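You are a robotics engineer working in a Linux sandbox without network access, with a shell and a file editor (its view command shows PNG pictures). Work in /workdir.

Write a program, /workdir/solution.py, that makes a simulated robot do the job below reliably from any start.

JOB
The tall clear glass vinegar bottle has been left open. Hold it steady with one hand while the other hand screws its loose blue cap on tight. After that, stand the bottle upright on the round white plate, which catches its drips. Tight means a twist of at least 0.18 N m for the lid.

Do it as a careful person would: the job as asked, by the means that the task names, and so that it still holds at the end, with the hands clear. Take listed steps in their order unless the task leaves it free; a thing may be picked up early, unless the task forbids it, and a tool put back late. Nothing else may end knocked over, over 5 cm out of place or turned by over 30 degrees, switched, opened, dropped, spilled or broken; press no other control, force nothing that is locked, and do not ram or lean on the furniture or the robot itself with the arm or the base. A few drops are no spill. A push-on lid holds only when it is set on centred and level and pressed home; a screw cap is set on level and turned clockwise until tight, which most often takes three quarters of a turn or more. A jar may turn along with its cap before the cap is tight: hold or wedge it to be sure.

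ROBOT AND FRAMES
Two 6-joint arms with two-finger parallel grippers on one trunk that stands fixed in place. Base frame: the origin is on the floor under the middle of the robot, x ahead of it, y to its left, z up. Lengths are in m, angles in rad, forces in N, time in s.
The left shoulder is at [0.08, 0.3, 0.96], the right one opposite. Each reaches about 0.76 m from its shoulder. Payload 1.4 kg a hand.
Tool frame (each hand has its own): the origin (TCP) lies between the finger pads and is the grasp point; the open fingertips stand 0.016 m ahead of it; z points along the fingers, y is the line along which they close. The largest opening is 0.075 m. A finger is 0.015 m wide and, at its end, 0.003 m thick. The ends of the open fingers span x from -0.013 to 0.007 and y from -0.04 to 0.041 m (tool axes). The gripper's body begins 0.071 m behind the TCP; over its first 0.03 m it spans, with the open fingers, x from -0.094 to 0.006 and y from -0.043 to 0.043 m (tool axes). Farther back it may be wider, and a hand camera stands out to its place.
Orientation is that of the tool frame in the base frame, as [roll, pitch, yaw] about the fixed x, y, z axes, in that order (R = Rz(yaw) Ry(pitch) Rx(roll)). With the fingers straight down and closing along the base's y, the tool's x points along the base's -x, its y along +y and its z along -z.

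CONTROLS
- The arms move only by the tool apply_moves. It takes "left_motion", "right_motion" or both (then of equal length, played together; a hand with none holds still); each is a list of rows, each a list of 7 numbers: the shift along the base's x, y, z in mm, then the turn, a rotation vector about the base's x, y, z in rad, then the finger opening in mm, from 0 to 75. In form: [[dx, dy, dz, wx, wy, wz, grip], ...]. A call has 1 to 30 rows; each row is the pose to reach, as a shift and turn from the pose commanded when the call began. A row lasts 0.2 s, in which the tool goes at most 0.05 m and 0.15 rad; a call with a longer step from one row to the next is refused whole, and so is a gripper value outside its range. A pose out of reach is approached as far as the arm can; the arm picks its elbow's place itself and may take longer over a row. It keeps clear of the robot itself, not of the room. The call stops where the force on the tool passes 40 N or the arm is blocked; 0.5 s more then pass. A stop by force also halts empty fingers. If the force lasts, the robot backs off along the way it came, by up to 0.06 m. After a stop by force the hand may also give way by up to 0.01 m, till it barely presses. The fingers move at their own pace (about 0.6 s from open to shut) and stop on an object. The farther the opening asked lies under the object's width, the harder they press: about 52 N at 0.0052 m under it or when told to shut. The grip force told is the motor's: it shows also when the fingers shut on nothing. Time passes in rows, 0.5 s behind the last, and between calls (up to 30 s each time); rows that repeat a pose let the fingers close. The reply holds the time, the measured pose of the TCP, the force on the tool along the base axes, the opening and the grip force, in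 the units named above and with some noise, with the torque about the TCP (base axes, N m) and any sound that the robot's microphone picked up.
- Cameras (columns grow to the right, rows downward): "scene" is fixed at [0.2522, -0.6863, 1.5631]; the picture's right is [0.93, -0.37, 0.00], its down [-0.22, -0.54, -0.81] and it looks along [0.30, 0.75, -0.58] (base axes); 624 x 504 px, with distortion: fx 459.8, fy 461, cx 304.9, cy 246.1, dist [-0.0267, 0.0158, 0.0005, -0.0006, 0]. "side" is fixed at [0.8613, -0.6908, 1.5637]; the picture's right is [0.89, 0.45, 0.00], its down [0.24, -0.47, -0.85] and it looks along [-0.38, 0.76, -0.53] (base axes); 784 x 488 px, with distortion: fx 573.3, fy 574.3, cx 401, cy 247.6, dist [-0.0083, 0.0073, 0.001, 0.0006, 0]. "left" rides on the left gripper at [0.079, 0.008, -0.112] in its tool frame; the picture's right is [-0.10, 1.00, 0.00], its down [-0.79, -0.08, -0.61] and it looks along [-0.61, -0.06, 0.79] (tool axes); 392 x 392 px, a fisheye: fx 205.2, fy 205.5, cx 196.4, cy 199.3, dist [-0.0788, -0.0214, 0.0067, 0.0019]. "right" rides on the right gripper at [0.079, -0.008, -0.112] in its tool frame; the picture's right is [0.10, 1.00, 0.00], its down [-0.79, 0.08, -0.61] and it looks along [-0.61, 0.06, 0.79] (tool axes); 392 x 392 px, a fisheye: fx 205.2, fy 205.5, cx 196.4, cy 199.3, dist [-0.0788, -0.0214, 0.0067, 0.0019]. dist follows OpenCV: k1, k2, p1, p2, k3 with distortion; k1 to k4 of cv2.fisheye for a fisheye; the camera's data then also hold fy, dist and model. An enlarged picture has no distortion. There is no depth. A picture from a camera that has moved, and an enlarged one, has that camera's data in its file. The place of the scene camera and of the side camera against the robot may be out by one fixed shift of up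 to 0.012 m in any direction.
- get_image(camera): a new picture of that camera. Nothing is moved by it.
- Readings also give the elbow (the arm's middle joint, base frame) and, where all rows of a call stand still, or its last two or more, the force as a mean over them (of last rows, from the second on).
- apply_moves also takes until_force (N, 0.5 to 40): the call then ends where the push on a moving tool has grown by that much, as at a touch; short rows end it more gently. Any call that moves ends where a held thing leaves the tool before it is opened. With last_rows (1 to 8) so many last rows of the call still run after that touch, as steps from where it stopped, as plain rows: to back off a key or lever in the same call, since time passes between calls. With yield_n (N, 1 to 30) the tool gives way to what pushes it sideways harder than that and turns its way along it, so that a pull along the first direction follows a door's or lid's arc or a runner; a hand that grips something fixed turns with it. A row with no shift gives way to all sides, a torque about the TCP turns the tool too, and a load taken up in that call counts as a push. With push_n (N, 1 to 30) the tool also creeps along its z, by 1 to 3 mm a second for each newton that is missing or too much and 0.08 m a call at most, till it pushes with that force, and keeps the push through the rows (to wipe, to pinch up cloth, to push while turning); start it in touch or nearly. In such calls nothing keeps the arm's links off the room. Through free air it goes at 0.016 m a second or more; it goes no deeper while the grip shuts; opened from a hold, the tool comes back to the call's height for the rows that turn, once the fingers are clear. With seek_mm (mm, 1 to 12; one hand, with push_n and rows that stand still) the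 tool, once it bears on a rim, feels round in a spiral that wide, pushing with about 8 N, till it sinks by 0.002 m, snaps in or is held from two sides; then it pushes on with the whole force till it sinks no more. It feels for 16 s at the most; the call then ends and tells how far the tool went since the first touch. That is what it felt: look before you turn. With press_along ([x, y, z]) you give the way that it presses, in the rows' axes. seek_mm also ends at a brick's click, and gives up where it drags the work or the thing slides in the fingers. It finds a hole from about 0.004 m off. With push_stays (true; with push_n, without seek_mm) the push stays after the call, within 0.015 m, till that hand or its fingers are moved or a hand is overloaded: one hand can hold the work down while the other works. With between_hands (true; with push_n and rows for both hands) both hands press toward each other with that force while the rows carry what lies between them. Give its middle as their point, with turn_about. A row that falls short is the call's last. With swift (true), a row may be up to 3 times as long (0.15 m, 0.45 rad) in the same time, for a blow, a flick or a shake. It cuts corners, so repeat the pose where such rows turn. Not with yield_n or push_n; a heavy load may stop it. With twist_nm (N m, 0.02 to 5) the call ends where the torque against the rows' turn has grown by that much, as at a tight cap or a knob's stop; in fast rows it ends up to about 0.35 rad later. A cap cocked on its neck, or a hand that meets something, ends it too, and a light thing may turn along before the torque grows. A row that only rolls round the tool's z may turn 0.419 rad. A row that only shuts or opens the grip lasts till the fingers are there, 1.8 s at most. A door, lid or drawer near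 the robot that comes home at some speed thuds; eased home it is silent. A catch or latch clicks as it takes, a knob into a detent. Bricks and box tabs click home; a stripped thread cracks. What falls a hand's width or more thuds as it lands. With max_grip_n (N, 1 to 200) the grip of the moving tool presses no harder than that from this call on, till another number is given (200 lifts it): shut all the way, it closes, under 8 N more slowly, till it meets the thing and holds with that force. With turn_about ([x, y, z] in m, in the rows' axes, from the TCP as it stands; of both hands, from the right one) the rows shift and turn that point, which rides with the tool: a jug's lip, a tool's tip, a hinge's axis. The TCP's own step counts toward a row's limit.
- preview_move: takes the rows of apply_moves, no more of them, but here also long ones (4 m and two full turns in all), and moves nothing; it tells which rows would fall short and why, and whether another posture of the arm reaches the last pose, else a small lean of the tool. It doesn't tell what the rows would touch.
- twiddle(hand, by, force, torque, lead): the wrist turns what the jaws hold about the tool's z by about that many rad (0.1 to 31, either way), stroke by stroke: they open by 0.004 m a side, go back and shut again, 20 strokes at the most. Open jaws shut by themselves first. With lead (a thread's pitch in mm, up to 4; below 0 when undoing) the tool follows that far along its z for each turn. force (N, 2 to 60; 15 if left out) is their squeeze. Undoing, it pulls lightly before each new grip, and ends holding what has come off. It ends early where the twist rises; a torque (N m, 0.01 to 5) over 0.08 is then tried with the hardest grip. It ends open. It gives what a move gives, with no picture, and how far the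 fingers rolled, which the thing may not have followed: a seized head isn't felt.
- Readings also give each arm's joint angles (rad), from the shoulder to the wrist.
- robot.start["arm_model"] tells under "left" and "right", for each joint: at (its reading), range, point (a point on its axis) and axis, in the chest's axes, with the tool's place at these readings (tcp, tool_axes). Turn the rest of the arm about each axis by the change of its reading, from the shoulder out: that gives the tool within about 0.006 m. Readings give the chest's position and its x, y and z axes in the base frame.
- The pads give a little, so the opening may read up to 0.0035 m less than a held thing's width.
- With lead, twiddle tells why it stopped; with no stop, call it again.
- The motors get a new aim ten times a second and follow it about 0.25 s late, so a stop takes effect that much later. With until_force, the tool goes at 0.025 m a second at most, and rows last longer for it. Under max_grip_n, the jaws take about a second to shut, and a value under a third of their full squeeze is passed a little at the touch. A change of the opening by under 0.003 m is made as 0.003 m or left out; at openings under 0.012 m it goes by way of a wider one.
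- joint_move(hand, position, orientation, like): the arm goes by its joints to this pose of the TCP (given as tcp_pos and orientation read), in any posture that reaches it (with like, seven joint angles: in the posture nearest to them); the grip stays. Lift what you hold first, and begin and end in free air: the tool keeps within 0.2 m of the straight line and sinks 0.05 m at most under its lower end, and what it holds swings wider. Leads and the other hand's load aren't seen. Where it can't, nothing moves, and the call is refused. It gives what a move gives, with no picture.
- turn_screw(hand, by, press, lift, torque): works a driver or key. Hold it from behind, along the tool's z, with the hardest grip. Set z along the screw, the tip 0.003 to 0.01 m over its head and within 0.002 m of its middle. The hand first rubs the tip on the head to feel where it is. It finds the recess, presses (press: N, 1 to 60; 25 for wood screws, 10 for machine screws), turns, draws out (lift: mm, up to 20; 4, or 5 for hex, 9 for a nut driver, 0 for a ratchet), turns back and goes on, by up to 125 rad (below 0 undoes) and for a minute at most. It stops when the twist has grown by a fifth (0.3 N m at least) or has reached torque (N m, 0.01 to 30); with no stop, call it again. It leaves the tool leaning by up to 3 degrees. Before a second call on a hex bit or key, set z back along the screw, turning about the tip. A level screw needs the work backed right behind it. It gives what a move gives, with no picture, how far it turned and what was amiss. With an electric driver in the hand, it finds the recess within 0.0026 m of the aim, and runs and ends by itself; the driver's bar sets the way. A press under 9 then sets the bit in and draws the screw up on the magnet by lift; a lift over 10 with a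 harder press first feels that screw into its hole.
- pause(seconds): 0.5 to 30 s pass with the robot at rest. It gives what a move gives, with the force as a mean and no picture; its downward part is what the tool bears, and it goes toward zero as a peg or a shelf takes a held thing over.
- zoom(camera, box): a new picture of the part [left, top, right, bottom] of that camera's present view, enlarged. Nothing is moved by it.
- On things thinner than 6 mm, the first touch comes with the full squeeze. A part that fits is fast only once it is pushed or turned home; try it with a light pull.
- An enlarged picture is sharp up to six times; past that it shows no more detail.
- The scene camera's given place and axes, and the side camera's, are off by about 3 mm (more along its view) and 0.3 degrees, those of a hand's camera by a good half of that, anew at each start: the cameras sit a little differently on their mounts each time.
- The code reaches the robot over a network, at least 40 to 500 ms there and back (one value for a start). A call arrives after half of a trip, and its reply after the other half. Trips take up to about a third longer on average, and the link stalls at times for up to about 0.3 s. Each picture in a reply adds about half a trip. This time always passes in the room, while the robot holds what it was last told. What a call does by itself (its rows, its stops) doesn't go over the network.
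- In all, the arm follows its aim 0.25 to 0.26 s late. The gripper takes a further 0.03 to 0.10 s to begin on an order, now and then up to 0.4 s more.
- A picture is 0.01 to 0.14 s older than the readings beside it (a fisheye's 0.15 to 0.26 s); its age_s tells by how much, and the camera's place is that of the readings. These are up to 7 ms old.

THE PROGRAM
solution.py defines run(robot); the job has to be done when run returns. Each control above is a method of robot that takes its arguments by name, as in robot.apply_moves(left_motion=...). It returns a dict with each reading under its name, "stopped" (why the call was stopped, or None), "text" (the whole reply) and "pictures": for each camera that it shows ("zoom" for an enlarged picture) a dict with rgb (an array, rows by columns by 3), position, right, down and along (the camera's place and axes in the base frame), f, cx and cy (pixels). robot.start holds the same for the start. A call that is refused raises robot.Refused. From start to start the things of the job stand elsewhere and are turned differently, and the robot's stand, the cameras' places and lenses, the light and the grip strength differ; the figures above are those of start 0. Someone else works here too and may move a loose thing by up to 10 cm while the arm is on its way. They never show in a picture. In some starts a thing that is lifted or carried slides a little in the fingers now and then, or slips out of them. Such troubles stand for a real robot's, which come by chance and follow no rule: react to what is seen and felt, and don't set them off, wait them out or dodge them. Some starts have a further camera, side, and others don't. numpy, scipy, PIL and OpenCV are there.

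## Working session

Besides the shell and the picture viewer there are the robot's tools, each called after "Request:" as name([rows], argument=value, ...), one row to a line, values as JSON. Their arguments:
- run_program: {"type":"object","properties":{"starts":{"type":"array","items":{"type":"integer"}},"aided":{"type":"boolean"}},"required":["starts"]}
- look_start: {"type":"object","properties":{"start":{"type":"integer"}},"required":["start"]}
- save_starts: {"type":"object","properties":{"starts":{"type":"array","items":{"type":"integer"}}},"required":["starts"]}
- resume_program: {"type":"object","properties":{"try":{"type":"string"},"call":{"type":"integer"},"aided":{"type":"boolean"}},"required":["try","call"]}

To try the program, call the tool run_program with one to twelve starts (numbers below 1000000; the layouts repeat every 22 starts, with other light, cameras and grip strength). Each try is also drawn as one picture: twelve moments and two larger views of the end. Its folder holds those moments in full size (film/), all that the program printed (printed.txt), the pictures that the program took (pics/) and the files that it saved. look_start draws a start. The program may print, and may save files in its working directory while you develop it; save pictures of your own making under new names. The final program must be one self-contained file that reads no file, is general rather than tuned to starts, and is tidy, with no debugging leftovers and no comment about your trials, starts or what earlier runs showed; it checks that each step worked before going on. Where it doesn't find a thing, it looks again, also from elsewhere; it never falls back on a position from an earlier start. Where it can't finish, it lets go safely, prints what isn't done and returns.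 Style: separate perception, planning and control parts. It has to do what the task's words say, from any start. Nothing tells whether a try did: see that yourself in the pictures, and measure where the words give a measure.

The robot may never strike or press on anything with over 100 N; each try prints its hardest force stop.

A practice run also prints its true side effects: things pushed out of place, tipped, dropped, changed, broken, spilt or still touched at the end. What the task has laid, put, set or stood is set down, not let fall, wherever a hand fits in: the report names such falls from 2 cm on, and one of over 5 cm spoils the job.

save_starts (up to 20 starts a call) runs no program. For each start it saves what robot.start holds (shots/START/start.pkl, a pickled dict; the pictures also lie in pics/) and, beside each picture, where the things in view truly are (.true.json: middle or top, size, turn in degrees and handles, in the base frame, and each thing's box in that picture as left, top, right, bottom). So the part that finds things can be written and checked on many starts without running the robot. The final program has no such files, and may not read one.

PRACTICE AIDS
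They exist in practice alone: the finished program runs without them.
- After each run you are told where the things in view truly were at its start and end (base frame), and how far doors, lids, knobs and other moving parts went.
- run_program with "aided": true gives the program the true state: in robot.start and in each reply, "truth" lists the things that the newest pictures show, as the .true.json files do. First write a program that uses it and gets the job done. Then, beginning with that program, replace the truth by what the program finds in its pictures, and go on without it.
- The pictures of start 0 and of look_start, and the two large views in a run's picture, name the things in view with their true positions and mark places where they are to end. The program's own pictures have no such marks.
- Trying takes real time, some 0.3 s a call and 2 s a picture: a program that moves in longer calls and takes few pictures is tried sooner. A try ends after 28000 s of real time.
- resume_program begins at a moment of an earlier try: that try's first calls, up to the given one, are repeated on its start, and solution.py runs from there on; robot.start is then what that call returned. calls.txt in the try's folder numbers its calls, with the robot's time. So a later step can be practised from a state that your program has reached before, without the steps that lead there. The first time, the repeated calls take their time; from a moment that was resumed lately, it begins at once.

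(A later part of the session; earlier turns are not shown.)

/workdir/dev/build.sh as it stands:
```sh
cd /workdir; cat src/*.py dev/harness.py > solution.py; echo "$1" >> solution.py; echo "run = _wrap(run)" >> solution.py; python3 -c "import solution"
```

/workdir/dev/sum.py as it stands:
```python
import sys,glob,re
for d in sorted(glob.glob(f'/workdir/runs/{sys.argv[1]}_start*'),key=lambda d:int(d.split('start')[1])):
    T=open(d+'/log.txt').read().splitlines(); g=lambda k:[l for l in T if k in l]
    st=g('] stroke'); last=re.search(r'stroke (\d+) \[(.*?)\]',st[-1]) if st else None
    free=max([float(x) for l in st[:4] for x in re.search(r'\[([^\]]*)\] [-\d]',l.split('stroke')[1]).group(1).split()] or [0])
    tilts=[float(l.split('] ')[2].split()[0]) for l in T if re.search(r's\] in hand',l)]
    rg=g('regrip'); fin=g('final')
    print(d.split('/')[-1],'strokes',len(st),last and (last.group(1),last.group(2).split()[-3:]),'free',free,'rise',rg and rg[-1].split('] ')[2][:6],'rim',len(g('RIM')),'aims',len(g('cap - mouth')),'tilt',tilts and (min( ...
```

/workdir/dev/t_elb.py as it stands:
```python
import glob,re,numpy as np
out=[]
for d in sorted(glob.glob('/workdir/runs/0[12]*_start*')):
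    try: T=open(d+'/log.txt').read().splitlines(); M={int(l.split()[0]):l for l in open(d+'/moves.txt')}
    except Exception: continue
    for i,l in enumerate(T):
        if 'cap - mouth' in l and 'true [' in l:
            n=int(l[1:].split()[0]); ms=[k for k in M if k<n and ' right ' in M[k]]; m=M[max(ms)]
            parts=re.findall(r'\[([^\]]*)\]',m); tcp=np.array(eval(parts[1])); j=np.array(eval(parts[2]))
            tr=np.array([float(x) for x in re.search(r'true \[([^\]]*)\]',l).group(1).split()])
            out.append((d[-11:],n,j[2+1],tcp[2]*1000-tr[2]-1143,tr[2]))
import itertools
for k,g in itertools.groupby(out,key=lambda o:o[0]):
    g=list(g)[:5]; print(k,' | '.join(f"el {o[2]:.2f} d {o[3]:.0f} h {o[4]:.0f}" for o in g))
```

Request:
run_program(starts=[100,101,102,103,104,105,106,107,108,109,110,111], aided=true)

```text
start 100: the program ran to its end; ended at 224 s after 194 calls; force stops 0; side effects: none; picture: runs/029_start100/film.png
truly, at the start (base frame, m): vinegar bottle middle [0.629, -0.02, 1.026], turned -119.0 degrees; side plate middle [0.645, 0.31, 0.92], turned -106.0 degrees; lid middle [0.64, -0.13, 0.919], turned -90.0 degrees; pan cupboard door middle [0.565, 0.129, 0.51], turned to 0.0 degrees (shut 0.0, open 108.0)
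truly, at the end (base frame, m): vinegar bottle middle [0.643, 0.304, 1.033], turned -112.0 degrees; side plate middle [0.645, 0.31, 0.92], turned -106.0 degrees; lid middle [0.643, 0.304, 1.144], turned 72.0 degrees
truly, parts that move: pan cupboard door turns from 0 (shut) to 108 (open) degrees: 0 at the start, 0 to 0 on the way, 0 at the end; right hot plate heat dial turns from 210 (shut) to 0 (open) degrees: 210 at the start, 210 to 210 on the way, 210 at the end; left hot plate heat dial turns from 210 (shut) to 0 (open) degrees: 210 at the start, 210 to 210 on the way, 210 at the end
Done: the cap is tight and the bottle stands on the plate.

start 101: the program ran to its end; ended at 218 s after 197 calls; force stops 0; side effects: none; picture: runs/029_start101/film.png
truly, at the start (base frame, m): vinegar bottle middle [0.596, -0.078, 1.026], turned -115.0 degrees; side plate middle [0.57, 0.206, 0.92], turned -74.0 degrees; lid middle [0.59, -0.23, 0.919], turned -90.0 degrees; sink plug middle [0.79, -0.25, 0.924], turned -90.0 degrees; tea towel middle [0.781, 0.37, 0.697], its own corners [[0.626, 0.359, 0.583], [0.921, 0.359, 0.576], [0.928, 0.379, 0.593], [0.634, 0.379, 0.588]], 6% lying open
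truly, at the end (base frame, m): vinegar bottle middle [0.572, 0.201, 1.033], turned -112.0 degrees; side plate middle [0.57, 0.206, 0.92], turned -74.0 degrees; lid middle [0.572, 0.201, 1.144], turned 66.0 degrees
truly, parts that move: right hot plate heat dial turns from 210 (shut) to 0 (open) degrees: 210 at the start, 210 to 210 on the way, 210 at the end; left hot plate heat dial turns from 210 (shut) to 0 (open) degrees: 210 at the start, 210 to 210 on the way, 210 at the end
Setback: the left hand stopped in row 10 (left hand): the held thing left the tool; the commanded pose is now the measured one.
Done: the cap is tight and the bottle stands on the plate.

start 102: the program ran to its end; ended at 196 s after 176 calls; force stops 0; side effects: none; picture: runs/029_start102/film.png
truly, at the start (base frame, m): vinegar bottle middle [0.51, -0.033, 1.026], turned -167.0 degrees; side plate middle [0.578, 0.192, 0.92], turned -80.0 degrees; lid middle [0.59, -0.13, 0.919], turned -90.0 degrees; sink plug middle [0.79, -0.15, 0.924], turned -90.0 degrees; pan cupboard door middle [0.515, 0.129, 0.51], turned to 0.0 degrees (shut 0.0, open 108.0); dish cloth middle [0.837, 0.305, 0.916], its own corners [[0.782, 0.204, 0.913], [0.786, 0.204, 0.919], [0.788, 0.404, 0.919], [0.784, 0.404, 0.913]], 52% lying open
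truly, at the end (base frame, m): vinegar bottle middle [0.572, 0.189, 1.033], turned -162.0 degrees; side plate middle [0.578, 0.192, 0.92], turned -81.0 degrees; lid middle [0.572, 0.189, 1.144], turned 69.0 degrees
truly, parts that move: pan cupboard door turns from 0 (shut) to 108 (open) degrees: 0 at the start, 0 to 0 on the way, 0 at the end; right hot plate heat dial turns from 210 (shut) to 0 (open) degrees: 210 at the start, 210 to 210 on the way, 210 at the end; left hot plate heat dial turns from 210 (shut) to 0 (open) degrees: 210 at the start, 210 to 210 on the way, 210 at the end
Done: the cap is tight and the bottle stands on the plate.

start 103: the program ran to its end; ended at 288 s after 187 calls; force stops 0; side effects: none; picture: runs/029_start103/film.png
truly, at the start (base frame, m): vinegar bottle middle [0.681, -0.096, 1.026], turned -156.0 degrees; side plate middle [0.621, 0.22, 0.92], turned -146.0 degrees; lid middle [0.64, -0.18, 0.919], turned -90.0 degrees
truly, at the end (base frame, m): vinegar bottle middle [0.619, 0.215, 1.033], turned -169.0 degrees; side plate middle [0.621, 0.22, 0.92], turned -146.0 degrees; lid middle [0.619, 0.215, 1.144], turned 64.0 degrees
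truly, parts that move: right hot plate heat dial turns from 210 (shut) to 0 (open) degrees: 210 at the start, 210 to 210 on the way, 210 at the end; left hot plate heat dial turns from 210 (shut) to 0 (open) degrees: 210 at the start, 210 to 210 on the way, 210 at the end; soap dispenser pump slides from 0 (shut) to 13 (open) mm: -0 at the start, -0 to -0 on the way, -0 at the end
Done: the cap is tight and the bottle stands on the plate.

start 104: the program ran to its end; ended at 230 s after 184 calls; force stops 0; side effects: none; picture: runs/029_start104/film.png
truly, at the start (base frame, m): vinegar bottle middle [0.639, -0.049, 1.026], turned -89.0 degrees; side plate middle [0.657, 0.135, 0.92], turned 177.0 degrees; lid middle [0.69, -0.18, 0.919], turned -90.0 degrees
truly, at the end (base frame, m): vinegar bottle middle [0.658, 0.129, 1.033], turned -90.0 degrees; side plate middle [0.657, 0.135, 0.92], turned 177.0 degrees; lid middle [0.658, 0.129, 1.144], turned 54.0 degrees
truly, parts that move: right hot plate heat dial turns from 210 (shut) to 0 (open) degrees: 210 at the start, 210 to 210 on the way, 210 at the end; left hot plate heat dial turns from 210 (shut) to 0 (open) degrees: 210 at the start, 210 to 210 on the way, 210 at the end
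Done: the cap is tight and the bottle stands on the plate.

start 105: the program ran to its end; ended at 312 s after 198 calls; force stops 0; side effects: none; picture: runs/029_start105/film.png
truly, at the start (base frame, m): vinegar bottle middle [0.734, 0.002, 1.026], turned -153.0 degrees; side plate middle [0.626, 0.25, 0.92], turned 55.0 degrees; lid middle [0.64, -0.18, 0.919], turned -90.0 degrees
truly, at the end (base frame, m): vinegar bottle middle [0.617, 0.246, 1.033], turned -177.0 degrees; side plate middle [0.626, 0.25, 0.92], turned 55.0 degrees; lid middle [0.617, 0.246, 1.144], turned 66.0 degrees
truly, parts that move: right hot plate heat dial turns from 210 (shut) to 0 (open) degrees: 210 at the start, 210 to 210 on the way, 210 at the end; left hot plate heat dial turns from 210 (shut) to 0 (open) degrees: 210 at the start, 210 to 210 on the way, 210 at the end; soap dispenser pump slides from 0 (shut) to 13 (open) mm: -0 at the start, -0 to -0 on the way, -0 at the end
Done: the cap is tight and the bottle stands on the plate.

start 106: the program ran to its end; ended at 323 s after 249 calls; force stops 0; side effects: none; picture: runs/029_start106/film.png
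truly, at the start (base frame, m): vinegar bottle middle [0.713, -0.062, 1.026], turned -73.0 degrees; side plate middle [0.635, 0.167, 0.92], turned 94.0 degrees; lid middle [0.64, -0.18, 0.919], turned -90.0 degrees
truly, at the end (base frame, m): vinegar bottle middle [0.636, 0.161, 1.033], turned -94.0 degrees; side plate middle [0.635, 0.167, 0.92], turned 94.0 degrees; lid middle [0.636, 0.161, 1.144], turned 61.0 degrees
truly, parts that move: right hot plate heat dial turns from 210 (shut) to 0 (open) degrees: 210 at the start, 210 to 210 on the way, 210 at the end; left hot plate heat dial turns from 210 (shut) to 0 (open) degrees: 210 at the start, 210 to 210 on the way, 210 at the end; soap dispenser pump slides from 0 (shut) to 13 (open) mm: -0 at the start, -0 to -0 on the way, -0 at the end
Setback: the left hand stopped in row 7 (left hand): the held thing left the tool; the commanded pose is now the measured one.
Setback: the left hand stopped in row 10 (left hand): the held thing left the tool; the commanded pose is now the measured one.
Done: the cap is tight and the bottle stands on the plate.

start 107: the program ran to its end; ended at 224 s after 190 calls; force stops 0; side effects: none; picture: runs/029_start107/film.png
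truly, at the start (base frame, m): vinegar bottle middle [0.702, -0.039, 1.026], turned -13.0 degrees; side plate middle [0.683, 0.228, 0.92], turned 131.0 degrees; lid middle [0.69, -0.13, 0.919], turned -90.0 degrees
truly, at the end (base frame, m): vinegar bottle middle [0.68, 0.228, 1.033], turned -27.0 degrees; side plate middle [0.683, 0.228, 0.92], turned 131.0 degrees; lid middle [0.68, 0.228, 1.144], turned 62.0 degrees
truly, parts that move: right hot plate heat dial turns from 210 (shut) to 0 (open) degrees: 210 at the start, 210 to 210 on the way, 210 at the end; left hot plate heat dial turns from 210 (shut) to 0 (open) degrees: 210 at the start, 210 to 210 on the way, 210 at the end
Done: the cap is tight and the bottle stands on the plate.

start 108: the program ran to its end; ended at 206 s after 164 calls; force stops 0; side effects: none; picture: runs/029_start108/film.png
truly, at the start (base frame, m): vinegar bottle middle [0.602, -0.077, 1.026], turned -101.0 degrees; side plate middle [0.588, 0.129, 0.92], turned -24.0 degrees; lid middle [0.59, -0.23, 0.919], turned -90.0 degrees; sink plug middle [0.79, -0.25, 0.924], turned -90.0 degrees; tea towel middle [0.781, 0.37, 0.697], its own corners [[0.626, 0.359, 0.583], [0.921, 0.359, 0.576], [0.928, 0.379, 0.593], [0.634, 0.379, 0.588]], 6% lying open; dish brush middle [0.775, -0.03, 0.93], turned -86.0 degrees
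truly, at the end (base frame, m): vinegar bottle middle [0.587, 0.124, 1.033], turned -101.0 degrees; side plate middle [0.588, 0.129, 0.92], turned -24.0 degrees; lid middle [0.587, 0.124, 1.144], turned 66.0 degrees
truly, parts that move: right hot plate heat dial turns from 210 (shut) to 0 (open) degrees: 210 at the start, 210 to 210 on the way, 210 at the end; left hot plate heat dial turns from 210 (shut) to 0 (open) degrees: 210 at the start, 210 to 210 on the way, 210 at the end
Done: the cap is tight and the bottle stands on the plate.

start 109: the program ran to its end; ended at 191 s after 170 calls; force stops 0; side effects: none; picture: runs/029_start109/film.png
truly, at the start (base frame, m): vinegar bottle middle [0.628, -0.092, 1.026], turned -161.0 degrees; side plate middle [0.688, 0.252, 0.92], turned -104.0 degrees; lid middle [0.69, -0.18, 0.919], turned -90.0 degrees
truly, at the end (base frame, m): vinegar bottle middle [0.691, 0.246, 1.033], turned -151.0 degrees; side plate middle [0.688, 0.252, 0.92], turned -104.0 degrees; lid middle [0.691, 0.246, 1.144], turned 65.0 degrees
truly, parts that move: right hot plate heat dial turns from 210 (shut) to 0 (open) degrees: 210 at the start, 210 to 210 on the way, 210 at the end; left hot plate heat dial turns from 210 (shut) to 0 (open) degrees: 210 at the start, 210 to 210 on the way, 210 at the end
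Done: the cap is tight and the bottle stands on the plate.

start 110: the program ran to its end; ended at 253 s after 197 calls; force stops 0; side effects: none; picture: runs/029_start110/film.png
truly, at the start (base frame, m): vinegar bottle middle [0.607, -0.009, 1.026], turned -33.0 degrees; side plate middle [0.63, 0.262, 0.92], turned 33.0 degrees; lid middle [0.64, -0.18, 0.919], turned -90.0 degrees
truly, at the end (base frame, m): vinegar bottle middle [0.637, 0.259, 1.033], turned -25.0 degrees; side plate middle [0.63, 0.262, 0.92], turned 33.0 degrees; lid middle [0.637, 0.259, 1.144], turned 71.0 degrees
truly, parts that move: right hot plate heat dial turns from 210 (shut) to 0 (open) degrees: 210 at the start, 210 to 210 on the way, 210 at the end; left hot plate heat dial turns from 210 (shut) to 0 (open) degrees: 210 at the start, 210 to 210 on the way, 210 at the end
Setback: the left hand stopped in row 8 (left hand): the held thing left the tool; the commanded pose is now the measured one.
Done: the cap is tight and the bottle stands on the plate.

start 111: the program ran to its end; ended at 290 s after 228 calls; force stops 0; side effects: none; picture: runs/029_start111/film.png
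truly, at the start (base frame, m): vinegar bottle middle [0.685, -0.051, 1.026], turned 15.0 degrees; side plate middle [0.689, 0.167, 0.92], turned 27.0 degrees; lid middle [0.69, -0.18, 0.919], turned -90.0 degrees
truly, at the end (base frame, m): vinegar bottle middle [0.69, 0.17, 1.033], turned -2.0 degrees; side plate middle [0.689, 0.167, 0.92], turned 27.0 degrees; lid middle [0.69, 0.17, 1.144], turned 56.0 degrees
truly, parts that move: right hot plate heat dial turns from 210 (shut) to 0 (open) degrees: 210 at the start, 210 to 210 on the way, 210 at the end; left hot plate heat dial turns from 210 (shut) to 0 (open) degrees: 210 at the start, 210 to 210 on the way, 210 at the end
Setback: the left hand stopped in row 8 (left hand): the held thing left the tool; the commanded pose is now the measured one.
Done: the cap is tight and the bottle stands on the plate.
```

```bash
cd /workdir && python3 dev/sum.py 029; grep -h "SOUND\|MOVED\|let go" runs/029_*/log.txt | cut -c1-200; for d in runs/029_start*; do echo -n "$(basename $d):$(grep -c 'find side' $d/log.txt) "; done; echo; python3 dev/t_elb.py | grep 029_; grep -h -m1 -A1 "ring [01]" runs/029_*/log.txt | grep misfit | cut -c1-70
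```

```text
029_start100 strokes 6 ('37', ['0.34', '0.32', '0.5']) free 0.09 rise 0.0003 rim 0 aims 7 tilt (84.5, 91.9) sank 0 moved 0 setb 0 none 3  bottle [-1.3 -3.8  0. ]
029_start101 strokes 6 ('40', ['0.38', '0.34', '0.72']) free 0.14 rise 0.0004 rim 0 aims 5 tilt (84.6, 85.3) sank 0 moved 0 setb 1 none 9  bottle [ 3.3 -3.4  0. ]
029_start102 strokes 6 ('37', ['0.31', '0.32', '0.72']) free 0.1 rise 0.0003 rim 0 aims 5 tilt (84.8, 85.3) sank 0 moved 0 setb 0 none 4  bottle [-6.3 -3.8  0. ]
029_start103 strokes 6 ('37', ['0.34', '0.39', '0.69']) free 0.12 rise 0.0002 rim 0 aims 6 tilt (84.9, 85.3) sank 0 moved 0 setb 0 none 2  bottle [-1.8 -6.   0. ]
029_start104 strokes 6 ('34', ['0.32', '0.34', '0.48']) free 0.12 rise 0.0004 rim 1 aims 11 tilt (85.2, 86.1) sank 0 moved 0 setb 0 none 1  bottle [-1.2 -8.2  0. ]
029_start105 strokes 6 ('42', ['0.31', '0.36', '0.73']) free 0.14 rise 0.0002 rim 0 aims 6 tilt (85.7, 89.0) sank 0 moved 0 setb 0 none 3  bottle [-9.6 -4.5  0. ]
029_start106 strokes 6 ('39', ['0.26', '0.43', '0.72']) free 0.11 rise 0.0004 rim 0 aims 4 tilt (84.3, 86.3) sank 0 moved 0 setb 2 none 9  bottle [ 0.2 -7.9  0. ]
029_start107 strokes 6 ('34', ['0.29', '0.4', '0.42']) free 0.14 rise 0.0007 rim 0 aims 6 tilt (84.7, 85.6) sank 0 moved 0 setb 0 none 1  bottle [-4.6  1.1  0. ]
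029_start108 strokes 6 ('39', ['0.32', '0.34', '0.6']) free 0.1 rise 0.0004 rim 0 aims 5 tilt (84.4, 85.4) sank 0 moved 0 setb 0 none 1  bottle [-1.9 -2.9  0. ]
029_start109 strokes 6 ('37', ['0.34', '0.34', '0.66']) free 0.13 rise 0.0002 rim 0 aims 4 tilt (85.1, 87.0) sank 0 moved 0 setb 0 none 1  bottle [ 5.  -4.3  0. ]
029_start110 strokes 6 ('34', ['0.36', '0.34', '0.48']) free 0.14 rise 0.0005 rim 0 aims 5 tilt (85.0, 85.7) sank 0 moved 0 setb 1 none 6  bottle [ 6.2 -6.6  0. ]
029_start111 strokes 6 ('37', ['0.34', '0.34', '0.66']) free 0.14 rise 0.0010 rim 0 aims 4 tilt (87.2, 91.9) sank 3 moved 0 setb 1 none 9  bottle [0.1 0.8 0. ]
[154 174s] let go 0.0296 [-30.  280.9  -0. ]
[61 68s] let go 0.0478 [-78.2 229.   -0. ]
[207 270s] let go 0.0302 [ 32.  236.9  -0. ]
[154 199s] let go 0.03 [ 29.5 265.5  -0. ]
[185 235s] let go 0.0296 [ 68.  240.2  -0. ]
029_start100:5 029_start101:8 029_start102:5 029_start103:4 029_start104:4 029_start105:6 029_start106:9 029_start107:4 029_start108:4 029_start109:3 029_start110:7 029_start111:7 
[84 86s]    learn misfit [-0.5 -1.5  1. ] [-1.3  0.2] offsets [-0.1  0
[66 60s]    learn misfit [ 2.1 -6.1 -0.3] [-0.9  0.4] offsets [-0.  -0
[76 67s]    learn misfit [ 7.7  1.  -0.8] [-0.3  0.4] offsets [-0.   0
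[87 120s]    learn misfit [0.5 1.3 1.6] [-1.1  0.5] offsets [-0.1 -0.2
[64 69s]    learn misfit [ 5.7 -0.6  0.5] [-1.1 -1. ] offsets [-0.3  0
[85 126s]    learn misfit [ 6.8 -5.4 -0.5] [-1.5  0.4] offsets [-0.3  
[117 142s]    learn misfit [-1.9  0.7  2.4] [-1.1 -0.7] offsets [ 0.1 
[86 90s]    learn misfit [ 9.5 -7.  -2. ] [-2.1 -0.1] offsets [-0.6 -0
[63 67s]    learn misfit [ 4.3 -4.   0.7] [-2.1 -0. ] offsets [-0.1  0
[71 64s]    learn misfit [-1.2  1.9  1. ] [-1.2  1.1] offsets [ 0.1 -0
[68 71s]    learn misfit [6.8 3.4 1.6] [-0.6 -1.7] offsets [-0.1  0.1 
[89 102s]    learn misfit [ 5.1  2.2 -2.3] [-1.2 -1.2] offsets [-0.2  
```

View /workdir/runs/029_start106/film.png

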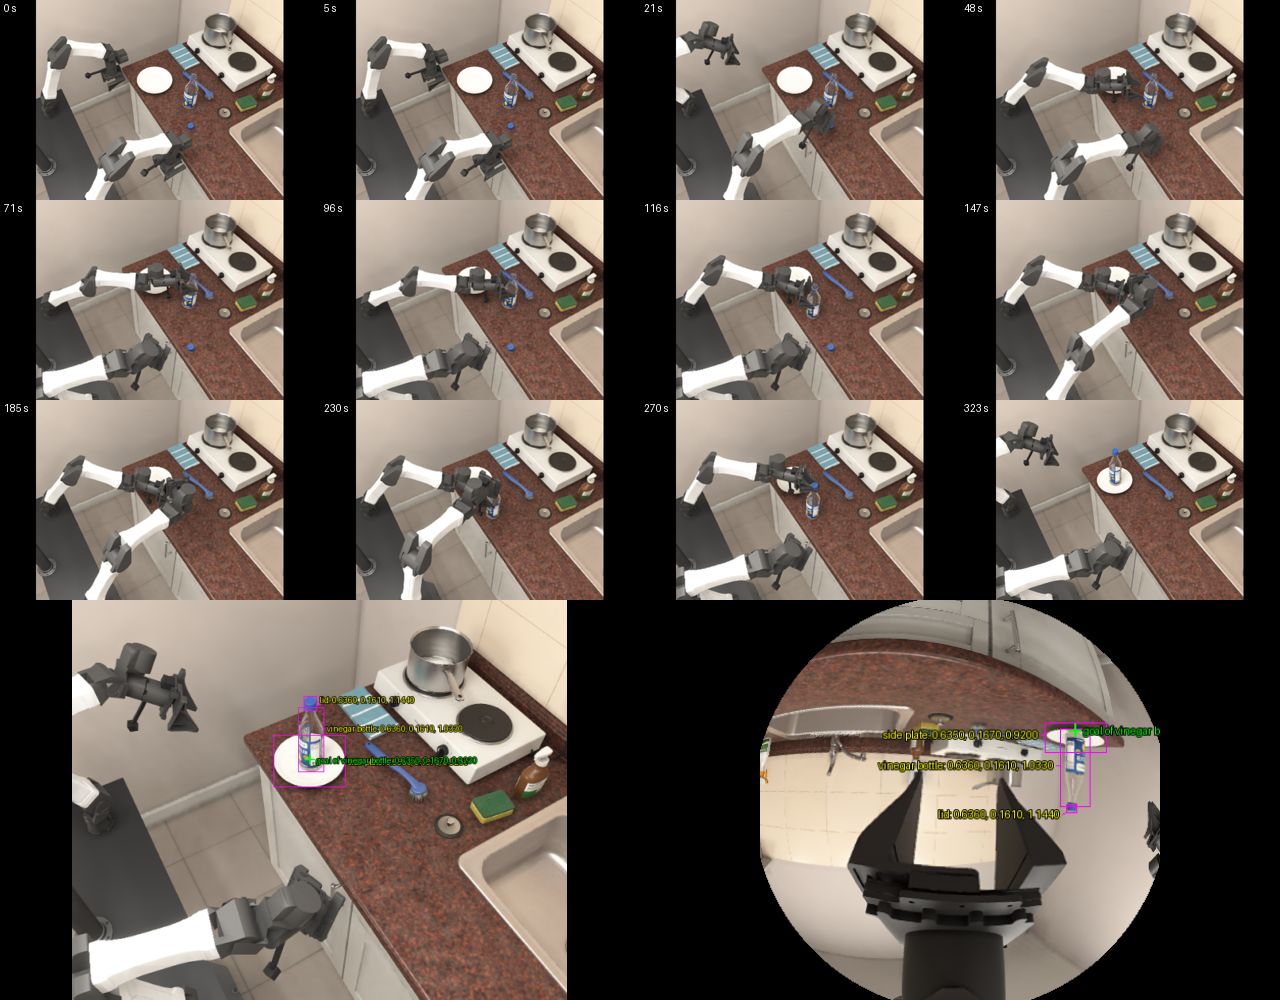

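```bash
cd /workdir && for s in 101 106 110 111; do echo == $s; grep -B4 -A3 "STOPPED.*left the tool" runs/029_start$s/log.txt | cut -c1-230; n=$(grep "STOPPED.*left the tool" runs/029_start$s/log.txt | cut -d' ' -f1 | tr -d '['); for k in $n; do awk -v k=$k '$1>=k-6 && $1<=k+3' runs/029_start$s/moves.txt | cut -c1-230; done; done
```

```text
== 101
[148 167s] aligned [ 5.7 -7.5  0. ] False
[149 167s] find scene plate [0.5678 0.2096 0.9158] lean [ 0.3 -0.2] q 1.00 off [ 0.2  0.  -0. ] err [-2.2  3.6  5.8]
[149 167s] plate [0.5736 0.2021 0.9185] [  24.6 -282.5   -0.8]
[150 167s] bottle in hand [ 0.6 -3.4 -3.2] [-0.9  1.3] 0.92 foot [ 0.5981 -0.0808  0.9176] true [ 0.595 -0.08   0.91 ] 0
[151 170s] STOPPED stopped in row 10 (left hand): the held thing left the tool; the commanded pose is now the measured one | 0.0296 54.8 0.0562 0.1 osition: [-0.0001, -0.0, 0.9602] / chest axes: [[1.0, 0.0, 0.0], [0.0, 1.0, 0.0], 
[152 171s] stayed [0.3 0.5 0.1]
[152 171s] SETBACK ile "solution.py", line 1316, in hover
    self.move(self.placing(foot, heading), self.pivot, self.weight * UP, [risen],
145 163.5 right 7 [-29.246 -66.193  41.132   0.004  -0.016  -0.     56.   ] -> [0.5767, -0.143, 1.1685] [0.01, 0.489, 0.0, 1.107, 0.237, 0.375, -0.223] [5.1, 0.4, -0.7] 0.0562 0.1
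146 166.7 right 13 [-198.051 -166.935  -76.883   -0.355    0.35    -0.858   56.   ] -> [0.3764, -0.3101, 1.1003] [-0.241, -0.417, 0.0, 1.941, 0.705, 1.08, -0.342] [4.5, 0.2, 4.8] 0.0562 0.1
151 170.4 left 11 [  6.349  -4.032 104.297  -0.09   -0.162  -0.007   0.   ] -> [0.6049, -0.082, 1.1114] [0.538, 0.651, 0.0, 1.189, -0.237, 1.251, -0.066] [0.5, -0.3, 0.4] 0.0296 54.8
153 172.8 right 5 [-0.362  0.832  0.346  0.001 -0.001  0.001 56.   ] -> [0.3758, -0.309, 1.0996] [-0.237, -0.417, 0.0, 1.944, 0.705, 1.079, -0.342] [0.1, -0.6, 0.0] 0.0562 0.1
154 173.9 right 3 [ 6.684 -2.559 -8.591  0.008  0.018 -0.01  56.   ] -> [0.3807, -0.3112, 1.0947] [-0.241, -0.4, 0.0, 1.951, 0.686, 1.08, -0.339] [-0.2, 0.3, 2.5] 0.0562 0.0
== 106
[55 58s] bottle in hand [ 2.1 -0.  -4.9] [-1.6  0.6] 0.91 foot [ 0.7101 -0.0598  0.9171] true [ 0.713 -0.062  0.91 ] 0
[55 58s] clasp -29.999999999999996 90.0 0.0635 59.9 tilt 90.35993707839496 1.6465212623457148 bias [7.3 3.  0. ]
[55 58s] work spot [ 0.6063 -0.08    0.9171] [ 0.7101 -0.0598  0.9171]
[56 58s] bottle in hand [ 2.1 -0.  -4.9] [-1.6  0.6] 0.91 foot [ 0.7101 -0.0599  0.9171] true [ 0.713 -0.062  0.91 ] 0
[57 61s] STOPPED stopped in row 7 (left hand): the held thing left the tool; the commanded pose is now the measured one | 0.0478 60.0 0.0558 0.0 position: [-0.0002, 0.0001, 0.96] / chest axes: [[1.0, 0.0, 0.0], [0.0, 1.0, 0.0], [0
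[58 62s] stayed [0.3 0.3 1.1]
[58 62s] SETBACK File "solution.py", line 1316, in hover
    self.move(self.placing(foot, heading), self.pivot, self.weight * UP, [risen],
--
[201 261s] find scene plate NONE
[202 261s] find side plate [0.6264 0.164  0.9143] lean [ 0.1 -0.2] q 1.00 off [-0.6 -0.7 -0.1] err [-8.6 -3.   4.3]
[202 261s] plate [0.6337 0.1684 0.9173] [ -32.2 -236.3   -0.5]
[203 261s] bottle in hand [-1.6  0.3 -4.3] [-1.4  0.7] 0.88 foot [ 0.6014 -0.0682  0.917 ] true [ 0.603 -0.07   0.91 ] 0
[204 266s] STOPPED stopped in row 10 (left hand): the held thing left the tool; the commanded pose is now the measured one | 0.0305 59.8 0.0558 0.1 osition: [-0.0002, 0.0001, 0.96] / chest axes: [[1.0, 0.0, 0.0], [0.0, 1.0, 0.0], 
[205 267s] stayed [-0.1  0.1  0.3]
[205 267s] SETBACK ile "solution.py", line 1316, in hover
    self.move(self.placing(foot, heading), self.pivot, self.weight * UP, [risen],
51 54.0 left 6 [ 30.177 -16.928  -1.924   0.003   0.002  -0.001  75.   ] -> [0.7157, -0.0583, 1.0314] [0.492, 1.101, 0.0, 0.71, -0.223, 1.541, 0.016] [-8.5, 4.3, -0.7] 0.075 0.0
52 55.3 left 3 [-1.55   0.701  7.075 -0.006 -0.013  0.002 75.   ] -> [0.7156, -0.0586, 1.031] [0.494, 1.101, 0.0, 0.714, -0.23, 1.541, 0.016] [3.2, -2.7, 0.8] 0.075 0.0
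54 57.9 left 8 [ 0.13  -0.07   1.504 -0.001 -0.003  0.     0.   ] -> [0.7155, -0.0583, 1.0313] [0.494, 1.098, 0.0, 0.721, -0.237, 1.543, 0.014] [7.9, -4.5, 1.3] 0.0635 59.9
57 60.9 left 9 [ 0.203 -0.188 65.811 -0.069 -0.119  0.001  0.   ] -> [0.7172, -0.0596, 1.0792] [0.494, 1.096, 0.0, 0.63, -0.243, 1.546, 0.014] [-9.4, 6.0, 0.4] 0.0478 60.0
59 63.5 right 5 [ 0.571 -0.602  1.559 -0.    -0.003 -0.001 56.   ] -> [0.5619, -0.2825, 0.9638] [-0.03, 0.353, 0.0, 1.653, 0.325, 1.325, -0.194] [-2.6, 0.1, -1.2] 0.0558 0.0
60 66.0 right 9 [-67.83  -19.938  26.419  -0.002   0.      0.002  56.   ] -> [0.4957, -0.3021, 0.99] [-0.091, 0.099, 0.0, 1.855, 0.394, 1.285, -0.232] [5.0, 0.2, 1.9] 0.0558 0.1
198 261.4 right 13 [-182.391 -169.346  -73.951   -0.29     0.334   -0.892   56.   ] -> [0.3865, -0.3079, 1.1126] [-0.246, -0.433, 0.0, 1.967, 0.604, 1.051, -0.291] [1.2, 0.9, 2.0] 0.0558 0.1
204 266.1 left 12 [ 3.704 -4.294 97.736 -0.096 -0.159 -0.006  0.   ] -> [0.604, -0.0694, 1.1303] [0.508, 0.614, 0.0, 1.225, -0.291, 1.203, -0.028] [-3.7, 3.1, 0.0] 0.0305 59.8
206 268.6 right 5 [ 1.333  0.38   1.426  0.002 -0.008  0.001 56.   ] -> [0.3881, -0.3076, 1.114] [-0.244, -0.433, 0.0, 1.969, 0.592, 1.047, -0.29] [0.7, 0.2, 1.2] 0.0558 0.0
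207 269.9 right 3 [ 1.48  -0.015 -7.244 -0.004  0.044  0.007 56.   ] -> [0.3886, -0.3076, 1.1056] [-0.239, -0.405, 0.0, 1.955, 0.627, 1.054, -0.298] [-1.1, -0.3, -1.3] 0.0558 0.1
== 110
[148 190s] find scene plate NONE
[149 190s] find side plate [0.6243 0.3248 0.8618] lean [-1.9 -0.9] q 0.46 off [ -3.8  63.1 -48.7] err [ -5.7  62.8 -48.2]
[149 190s] plate [0.6342 0.2555 0.9132] [ -31.  -267.8   -0.6]
[150 190s] bottle in hand [ 1.7 -2.4 -3.6] [-1.4  1.7] 0.89 foot [ 0.6029 -0.0123  0.9124] true [ 0.607 -0.01   0.91 ] 0
[151 195s] STOPPED stopped in row 8 (left hand): the held thing left the tool; the commanded pose is now the measured one | 0.03 51.7 0.0559 0.0 st position: [0.0001, -0.0, 0.96] / chest axes: [[1.0, 0.0, 0.0], [0.0, 1.0, 0.0], [0
[152 196s] stayed [0.2 0.4 0. ]
[152 196s] SETBACK File "solution.py", line 1316, in hover
    self.move(self.placing(foot, heading), self.pivot, self.weight * UP, [risen],
145 186.7 right 7 [-32.284 -66.156  37.538  -0.003  -0.01    0.001  56.   ] -> [0.586, -0.0703, 1.1735] [0.171, 0.515, 0.0, 1.086, 0.12, 0.581, -0.106] [5.6, 1.4, 2.3] 0.0559 0.0
146 190.4 right 15 [-204.858 -241.109  -75.159   -0.336    0.351   -0.834   56.   ] -> [0.3801, -0.3115, 1.1053] [-0.234, -0.426, 0.0, 1.948, 0.668, 1.101, -0.305] [4.7, 1.1, 4.8] 0.0559 0.0
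151 194.8 left 11 [  4.234  -2.58  100.268  -0.073  -0.172  -0.013   0.   ] -> [0.6065, -0.014, 1.121] [0.407, 0.518, 0.0, 1.407, -0.374, 1.101, -0.072] [-0.2, 1.2, -0.1] 0.03 51.7
153 197.4 right 5 [ 0.051  0.447 -0.005  0.    -0.     0.001 56.   ] -> [0.3802, -0.3104, 1.1047] [-0.232, -0.426, 0.0, 1.95, 0.668, 1.101, -0.304] [-0.4, -0.3, 0.1] 0.0559 0.1
154 198.8 right 3 [ 4.62  -1.926 -8.267  0.008  0.024 -0.004 56.   ] -> [0.3839, -0.3125, 1.098] [-0.236, -0.401, 0.0, 1.95, 0.667, 1.1, -0.305] [-1.1, 1.4, 1.1] 0.0559 0.0
== 111
[179 226s] aligned [-10.9   4.3   0. ] False
[180 226s] find scene plate [0.686  0.1624 0.9172] lean [ 0.3 -0. ] q 0.64 off [-1.1 -2.7  2.7] err [-3.  -4.6  7.2]
[180 226s] plate [0.6761 0.1694 0.9164] [ -67.2 -242.4    0.2]
[181 226s] bottle in hand [ 0.2 -0.8 -3.9] [ 0.4 -0.6] 0.77 foot [ 0.6088 -0.073   0.917 ] true [ 0.626 -0.072  0.91 ] 0
[182 231s] STOPPED stopped in row 8 (left hand): the held thing left the tool; the commanded pose is now the measured one | 0.0299 58.4 0.0564 0.0  -0.0001, 0.9602] / chest axes: [[1.0, 0.0, 0.0], [0.0, 1.0, 0.0], [0.0, 0.0, 1.0]]
[183 232s] stayed [-0.2 -0.2  0. ]
[183 232s] SETBACK File "solution.py", line 1316, in hover
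    self.move(self.placing(foot, heading), self.pivot, self.weight * UP, [risen],
176 223.1 right 7 [-27.096 -67.504  23.237  -0.017   0.008   0.007  56.   ] -> [0.5925, -0.1303, 1.1797] [0.042, 0.52, 0.0, 1.063, 0.147, 0.442, -0.155] [7.0, 0.8, 2.6] 0.0564 0.0
177 226.4 right 13 [-200.741 -178.078  -72.691   -0.289    0.339   -0.858   56.   ] -> [0.3894, -0.31, 1.1119] [-0.232, -0.422, 0.0, 1.957, 0.606, 1.089, -0.283] [0.6, 0.6, -0.7] 0.0564 0.1
182 230.8 left 11 [ 0.891  4.335 94.036 -0.087 -0.163 -0.004  0.   ] -> [0.6087, -0.0765, 1.1588] [0.511, 0.639, 0.0, 1.192, -0.419, 1.185, -0.059] [0.1, -0.4, 0.2] 0.0299 58.4
184 233.4 right 5 [ 0.28   0.475  0.148  0.002 -0.001  0.001 56.   ] -> [0.3896, -0.3092, 1.1118] [-0.23, -0.422, 0.0, 1.957, 0.606, 1.089, -0.283] [0.4, -0.4, -0.5] 0.0564 0.0
185 234.7 right 3 [ 2.135 -1.594 -7.956 -0.004  0.025  0.004 56.   ] -> [0.3914, -0.3105, 1.1057] [-0.23, -0.407, 0.0, 1.958, 0.609, 1.091, -0.29] [-1.2, 1.7, -1.8] 0.0564 0.1
```

```bash
cd /workdir && sh dev/build.sh "NO_SIDE=True" && tail -3 solution.py
```

```text
    with open('lags.txt', 'a') as f: print(CALLS[0], int(arm.side == 'left'), *arm.linkage.joints(arm.aim), *arm.joints, *arm.sag, *arm.reading('ft_force'), *arm.reading('moment'), file=f)
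NO_SIDE=True
run = _wrap(run)
```

Request:
run_program(starts=[112,113,114,115,116,117,118,119,120,121,127,128], aided=true)

```text
start 112: the program ran to its end; ended at 282 s after 190 calls; force stops 0; side effects: none; picture: runs/030_start112/film.png
truly, at the start (base frame, m): vinegar bottle middle [0.572, -0.11, 1.026], turned 64.0 degrees; side plate middle [0.631, 0.134, 0.92], turned -40.0 degrees; lid middle [0.64, -0.23, 0.919], turned -90.0 degrees; sink plug middle [0.84, -0.25, 0.924], turned -90.0 degrees
truly, at the end (base frame, m): vinegar bottle middle [0.633, 0.129, 1.033], turned 63.0 degrees; side plate middle [0.631, 0.134, 0.92], turned -40.0 degrees; lid middle [0.633, 0.129, 1.144], turned 63.0 degrees
truly, parts that move: right hot plate heat dial turns from 210 (shut) to 0 (open) degrees: 210 at the start, 210 to 210 on the way, 210 at the end; left hot plate heat dial turns from 210 (shut) to 0 (open) degrees: 210 at the start, 210 to 210 on the way, 210 at the end
Setback: the left hand stopped in row 9 (left hand): the held thing left the tool; the commanded pose is now the measured one.
Done: the cap is tight and the bottle stands on the plate.

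start 113: the program ran to its end; ended at 206 s after 155 calls; force stops 0; side effects: none; picture: runs/030_start113/film.png
truly, at the start (base frame, m): vinegar bottle middle [0.598, -0.043, 1.026], turned -158.0 degrees; side plate middle [0.658, 0.151, 0.92], turned 168.0 degrees; lid middle [0.64, -0.18, 0.919], turned -90.0 degrees
truly, at the end (base frame, m): vinegar bottle middle [0.657, 0.146, 1.033], turned -158.0 degrees; side plate middle [0.658, 0.151, 0.92], turned 168.0 degrees; lid middle [0.657, 0.146, 1.144], turned 65.0 degrees
truly, parts that move: right hot plate heat dial turns from 210 (shut) to 0 (open) degrees: 210 at the start, 210 to 210 on the way, 210 at the end; left hot plate heat dial turns from 210 (shut) to 0 (open) degrees: 210 at the start, 210 to 210 on the way, 210 at the end
Done: the cap is tight and the bottle stands on the plate.

start 114: the program ran to its end; ended at 219 s after 161 calls; force stops 0; side effects: none; picture: runs/030_start114/film.png
truly, at the start (base frame, m): vinegar bottle middle [0.613, -0.085, 1.026], turned 76.0 degrees; side plate middle [0.631, 0.21, 0.92], turned 40.0 degrees; lid middle [0.64, -0.23, 0.919], turned -90.0 degrees; sink plug middle [0.84, -0.25, 0.924], turned -90.0 degrees
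truly, at the end (base frame, m): vinegar bottle middle [0.628, 0.206, 1.033], turned 77.0 degrees; side plate middle [0.631, 0.21, 0.92], turned 40.0 degrees; lid middle [0.628, 0.206, 1.144], turned 61.0 degrees
truly, parts that move: right hot plate heat dial turns from 210 (shut) to 0 (open) degrees: 210 at the start, 210 to 210 on the way, 210 at the end; left hot plate heat dial turns from 210 (shut) to 0 (open) degrees: 210 at the start, 210 to 210 on the way, 210 at the end
Done: the cap is tight and the bottle stands on the plate.

start 115: the program ran to its end; ended at 252 s after 188 calls; force stops 0; side effects: none; picture: runs/030_start115/film.png
truly, at the start (base frame, m): vinegar bottle middle [0.655, -0.065, 1.026], turned -96.0 degrees; side plate middle [0.637, 0.167, 0.92], turned -167.0 degrees; lid middle [0.64, -0.18, 0.919], turned -90.0 degrees
truly, at the end (base frame, m): vinegar bottle middle [0.636, 0.159, 1.033], turned -104.0 degrees; side plate middle [0.637, 0.167, 0.92], turned -167.0 degrees; lid middle [0.636, 0.159, 1.144], turned 65.0 degrees
truly, parts that move: right hot plate heat dial turns from 210 (shut) to 0 (open) degrees: 210 at the start, 210 to 210 on the way, 210 at the end; left hot plate heat dial turns from 210 (shut) to 0 (open) degrees: 210 at the start, 210 to 210 on the way, 210 at the end
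Done: the cap is tight and the bottle stands on the plate.

start 116: the program ran to its end; ended at 281 s after 207 calls; force stops 0; side effects: none; picture: runs/030_start116/film.png
truly, at the start (base frame, m): vinegar bottle middle [0.65, -0.084, 1.026], turned 48.0 degrees; side plate middle [0.689, 0.128, 0.92], turned -177.0 degrees; lid middle [0.69, -0.18, 0.919], turned -90.0 degrees
truly, at the end (base frame, m): vinegar bottle middle [0.688, 0.123, 1.033], turned 55.0 degrees; side plate middle [0.689, 0.128, 0.92], turned -177.0 degrees; lid middle [0.688, 0.123, 1.144], turned 67.0 degrees
truly, parts that move: right hot plate heat dial turns from 210 (shut) to 0 (open) degrees: 210 at the start, 210 to 210 on the way, 210 at the end; left hot plate heat dial turns from 210 (shut) to 0 (open) degrees: 210 at the start, 210 to 210 on the way, 210 at the end
Done: the cap is tight and the bottle stands on the plate.

start 117: the program ran to its end; ended at 214 s after 178 calls; force stops 0; side effects: none; picture: runs/030_start117/film.png
truly, at the start (base frame, m): vinegar bottle middle [0.635, -0.072, 1.026], turned -110.0 degrees; side plate middle [0.678, 0.232, 0.92], turned 5.0 degrees; lid middle [0.64, -0.23, 0.919], turned -90.0 degrees; sink plug middle [0.84, -0.25, 0.924], turned -90.0 degrees
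truly, at the end (base frame, m): vinegar bottle middle [0.68, 0.222, 1.033], turned -105.0 degrees; side plate middle [0.678, 0.232, 0.92], turned 5.0 degrees; lid middle [0.68, 0.222, 1.144], turned 60.0 degrees
truly, parts that move: right hot plate heat dial turns from 210 (shut) to 0 (open) degrees: 210 at the start, 210 to 210 on the way, 210 at the end; left hot plate heat dial turns from 210 (shut) to 0 (open) degrees: 210 at the start, 210 to 210 on the way, 210 at the end
Done: the cap is tight and the bottle stands on the plate.

start 118: the program ran to its end; ended at 338 s after 245 calls; force stops 0; side effects: none; picture: runs/030_start118/film.png
truly, at the start (base frame, m): vinegar bottle middle [0.621, -0.055, 1.026], turned 164.0 degrees; side plate middle [0.619, 0.154, 0.92], turned -23.0 degrees; lid middle [0.64, -0.13, 0.919], turned -90.0 degrees
truly, at the end (base frame, m): vinegar bottle middle [0.62, 0.151, 1.033], turned 164.0 degrees; side plate middle [0.619, 0.154, 0.92], turned -23.0 degrees; lid middle [0.62, 0.151, 1.144], turned 63.0 degrees
truly, parts that move: right hot plate heat dial turns from 210 (shut) to 0 (open) degrees: 210 at the start, 210 to 210 on the way, 210 at the end; left hot plate heat dial turns from 210 (shut) to 0 (open) degrees: 210 at the start, 210 to 210 on the way, 210 at the end
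Setback: the left hand stopped in row 9 (left hand): the held thing left the tool; the commanded pose is now the measured one.
Done: the cap is tight and the bottle stands on the plate.

start 119: the program ran to its end; ended at 202 s after 165 calls; force stops 0; side effects: none; picture: runs/030_start119/film.png
truly, at the start (base frame, m): vinegar bottle middle [0.624, -0.102, 1.026], turned 12.0 degrees; side plate middle [0.678, 0.186, 0.92], turned -159.0 degrees; lid middle [0.69, -0.18, 0.919], turned -90.0 degrees
truly, at the end (base frame, m): vinegar bottle middle [0.681, 0.18, 1.033], turned 13.0 degrees; side plate middle [0.678, 0.186, 0.92], turned -159.0 degrees; lid middle [0.681, 0.18, 1.144], turned 64.0 degrees
truly, parts that move: right hot plate heat dial turns from 210 (shut) to 0 (open) degrees: 210 at the start, 210 to 210 on the way, 210 at the end; left hot plate heat dial turns from 210 (shut) to 0 (open) degrees: 210 at the start, 210 to 210 on the way, 210 at the end
Done: the cap is tight and the bottle stands on the plate.

start 120: the program ran to its end; ended at 199 s after 171 calls; force stops 0; side effects: none; picture: runs/030_start120/film.png
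truly, at the start (base frame, m): vinegar bottle middle [0.544, 0.077, 1.026], turned 63.0 degrees; side plate middle [0.575, 0.285, 0.92], turned -127.0 degrees; lid middle [0.59, -0.13, 0.919], turned -90.0 degrees; sink plug middle [0.79, -0.15, 0.924], turned -90.0 degrees; pan cupboard door middle [0.515, 0.129, 0.51], turned to 0.0 degrees (shut 0.0, open 108.0); dish cloth middle [0.837, 0.305, 0.916], its own corners [[0.782, 0.204, 0.913], [0.786, 0.204, 0.919], [0.788, 0.404, 0.919], [0.784, 0.404, 0.913]], 52% lying open
truly, at the end (base frame, m): vinegar bottle middle [0.578, 0.28, 1.033], turned 82.0 degrees; side plate middle [0.575, 0.285, 0.92], turned -127.0 degrees; lid middle [0.578, 0.28, 1.144], turned 86.0 degrees
truly, parts that move: pan cupboard door turns from 0 (shut) to 108 (open) degrees: 0 at the start, 0 to 0 on the way, 0 at the end; right hot plate heat dial turns from 210 (shut) to 0 (open) degrees: 210 at the start, 210 to 210 on the way, 210 at the end; left hot plate heat dial turns from 210 (shut) to 0 (open) degrees: 210 at the start, 210 to 210 on the way, 210 at the end
Done: the cap is tight and the bottle stands on the plate.

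start 121: the program ran to its end; ended at 273 s after 237 calls; force stops 0; side effects: none; picture: runs/030_start121/film.png
truly, at the start (base frame, m): vinegar bottle middle [0.655, -0.024, 1.026], turned -34.0 degrees; side plate middle [0.618, 0.216, 0.92], turned 166.0 degrees; lid middle [0.64, -0.18, 0.919], turned -90.0 degrees
truly, at the end (base frame, m): vinegar bottle middle [0.621, 0.216, 1.033], turned -30.0 degrees; side plate middle [0.618, 0.216, 0.92], turned 166.0 degrees; lid middle [0.621, 0.216, 1.144], turned 68.0 degrees
truly, parts that move: right hot plate heat dial turns from 210 (shut) to 0 (open) degrees: 210 at the start, 210 to 210 on the way, 210 at the end; left hot plate heat dial turns from 210 (shut) to 0 (open) degrees: 210 at the start, 210 to 210 on the way, 210 at the end
Setback: the cap does not come over the bottle's mouth.
Done: the cap is tight and the bottle stands on the plate.

start 127: the program ran to its end; ended at 315 s after 180 calls; force stops 0; side effects: none; picture: runs/030_start127/film.png
truly, at the start (base frame, m): vinegar bottle middle [0.734, 0.002, 1.026], turned -153.0 degrees; side plate middle [0.626, 0.25, 0.92], turned 55.0 degrees; lid middle [0.64, -0.18, 0.919], turned -90.0 degrees
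truly, at the end (base frame, m): vinegar bottle middle [0.62, 0.247, 1.033], turned -172.0 degrees; side plate middle [0.626, 0.25, 0.92], turned 55.0 degrees; lid middle [0.62, 0.247, 1.144], turned 70.0 degrees
truly, parts that move: right hot plate heat dial turns from 210 (shut) to 0 (open) degrees: 210 at the start, 210 to 210 on the way, 210 at the end; left hot plate heat dial turns from 210 (shut) to 0 (open) degrees: 210 at the start, 210 to 210 on the way, 210 at the end; soap dispenser pump slides from 0 (shut) to 13 (open) mm: -0 at the start, -0 to -0 on the way, -0 at the end
Done: the cap is tight and the bottle stands on the plate.

start 128: the program ran to its end; ended at 300 s after 236 calls; force stops 0; side effects: none; picture: runs/030_start128/film.png
truly, at the start (base frame, m): vinegar bottle middle [0.713, -0.062, 1.026], turned -73.0 degrees; side plate middle [0.635, 0.167, 0.92], turned 94.0 degrees; lid middle [0.64, -0.18, 0.919], turned -90.0 degrees
truly, at the end (base frame, m): vinegar bottle middle [0.636, 0.164, 1.033], turned -95.0 degrees; side plate middle [0.635, 0.167, 0.92], turned 94.0 degrees; lid middle [0.636, 0.164, 1.144], turned 67.0 degrees
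truly, parts that move: right hot plate heat dial turns from 210 (shut) to 0 (open) degrees: 210 at the start, 210 to 210 on the way, 210 at the end; left hot plate heat dial turns from 210 (shut) to 0 (open) degrees: 210 at the start, 210 to 210 on the way, 210 at the end; soap dispenser pump slides from 0 (shut) to 13 (open) mm: -0 at the start, -0 to -0 on the way, -0 at the end
Setback: the left hand stopped in row 8 (left hand): the held thing left the tool; the commanded pose is now the measured one.
Done: the cap is tight and the bottle stands on the plate.
```

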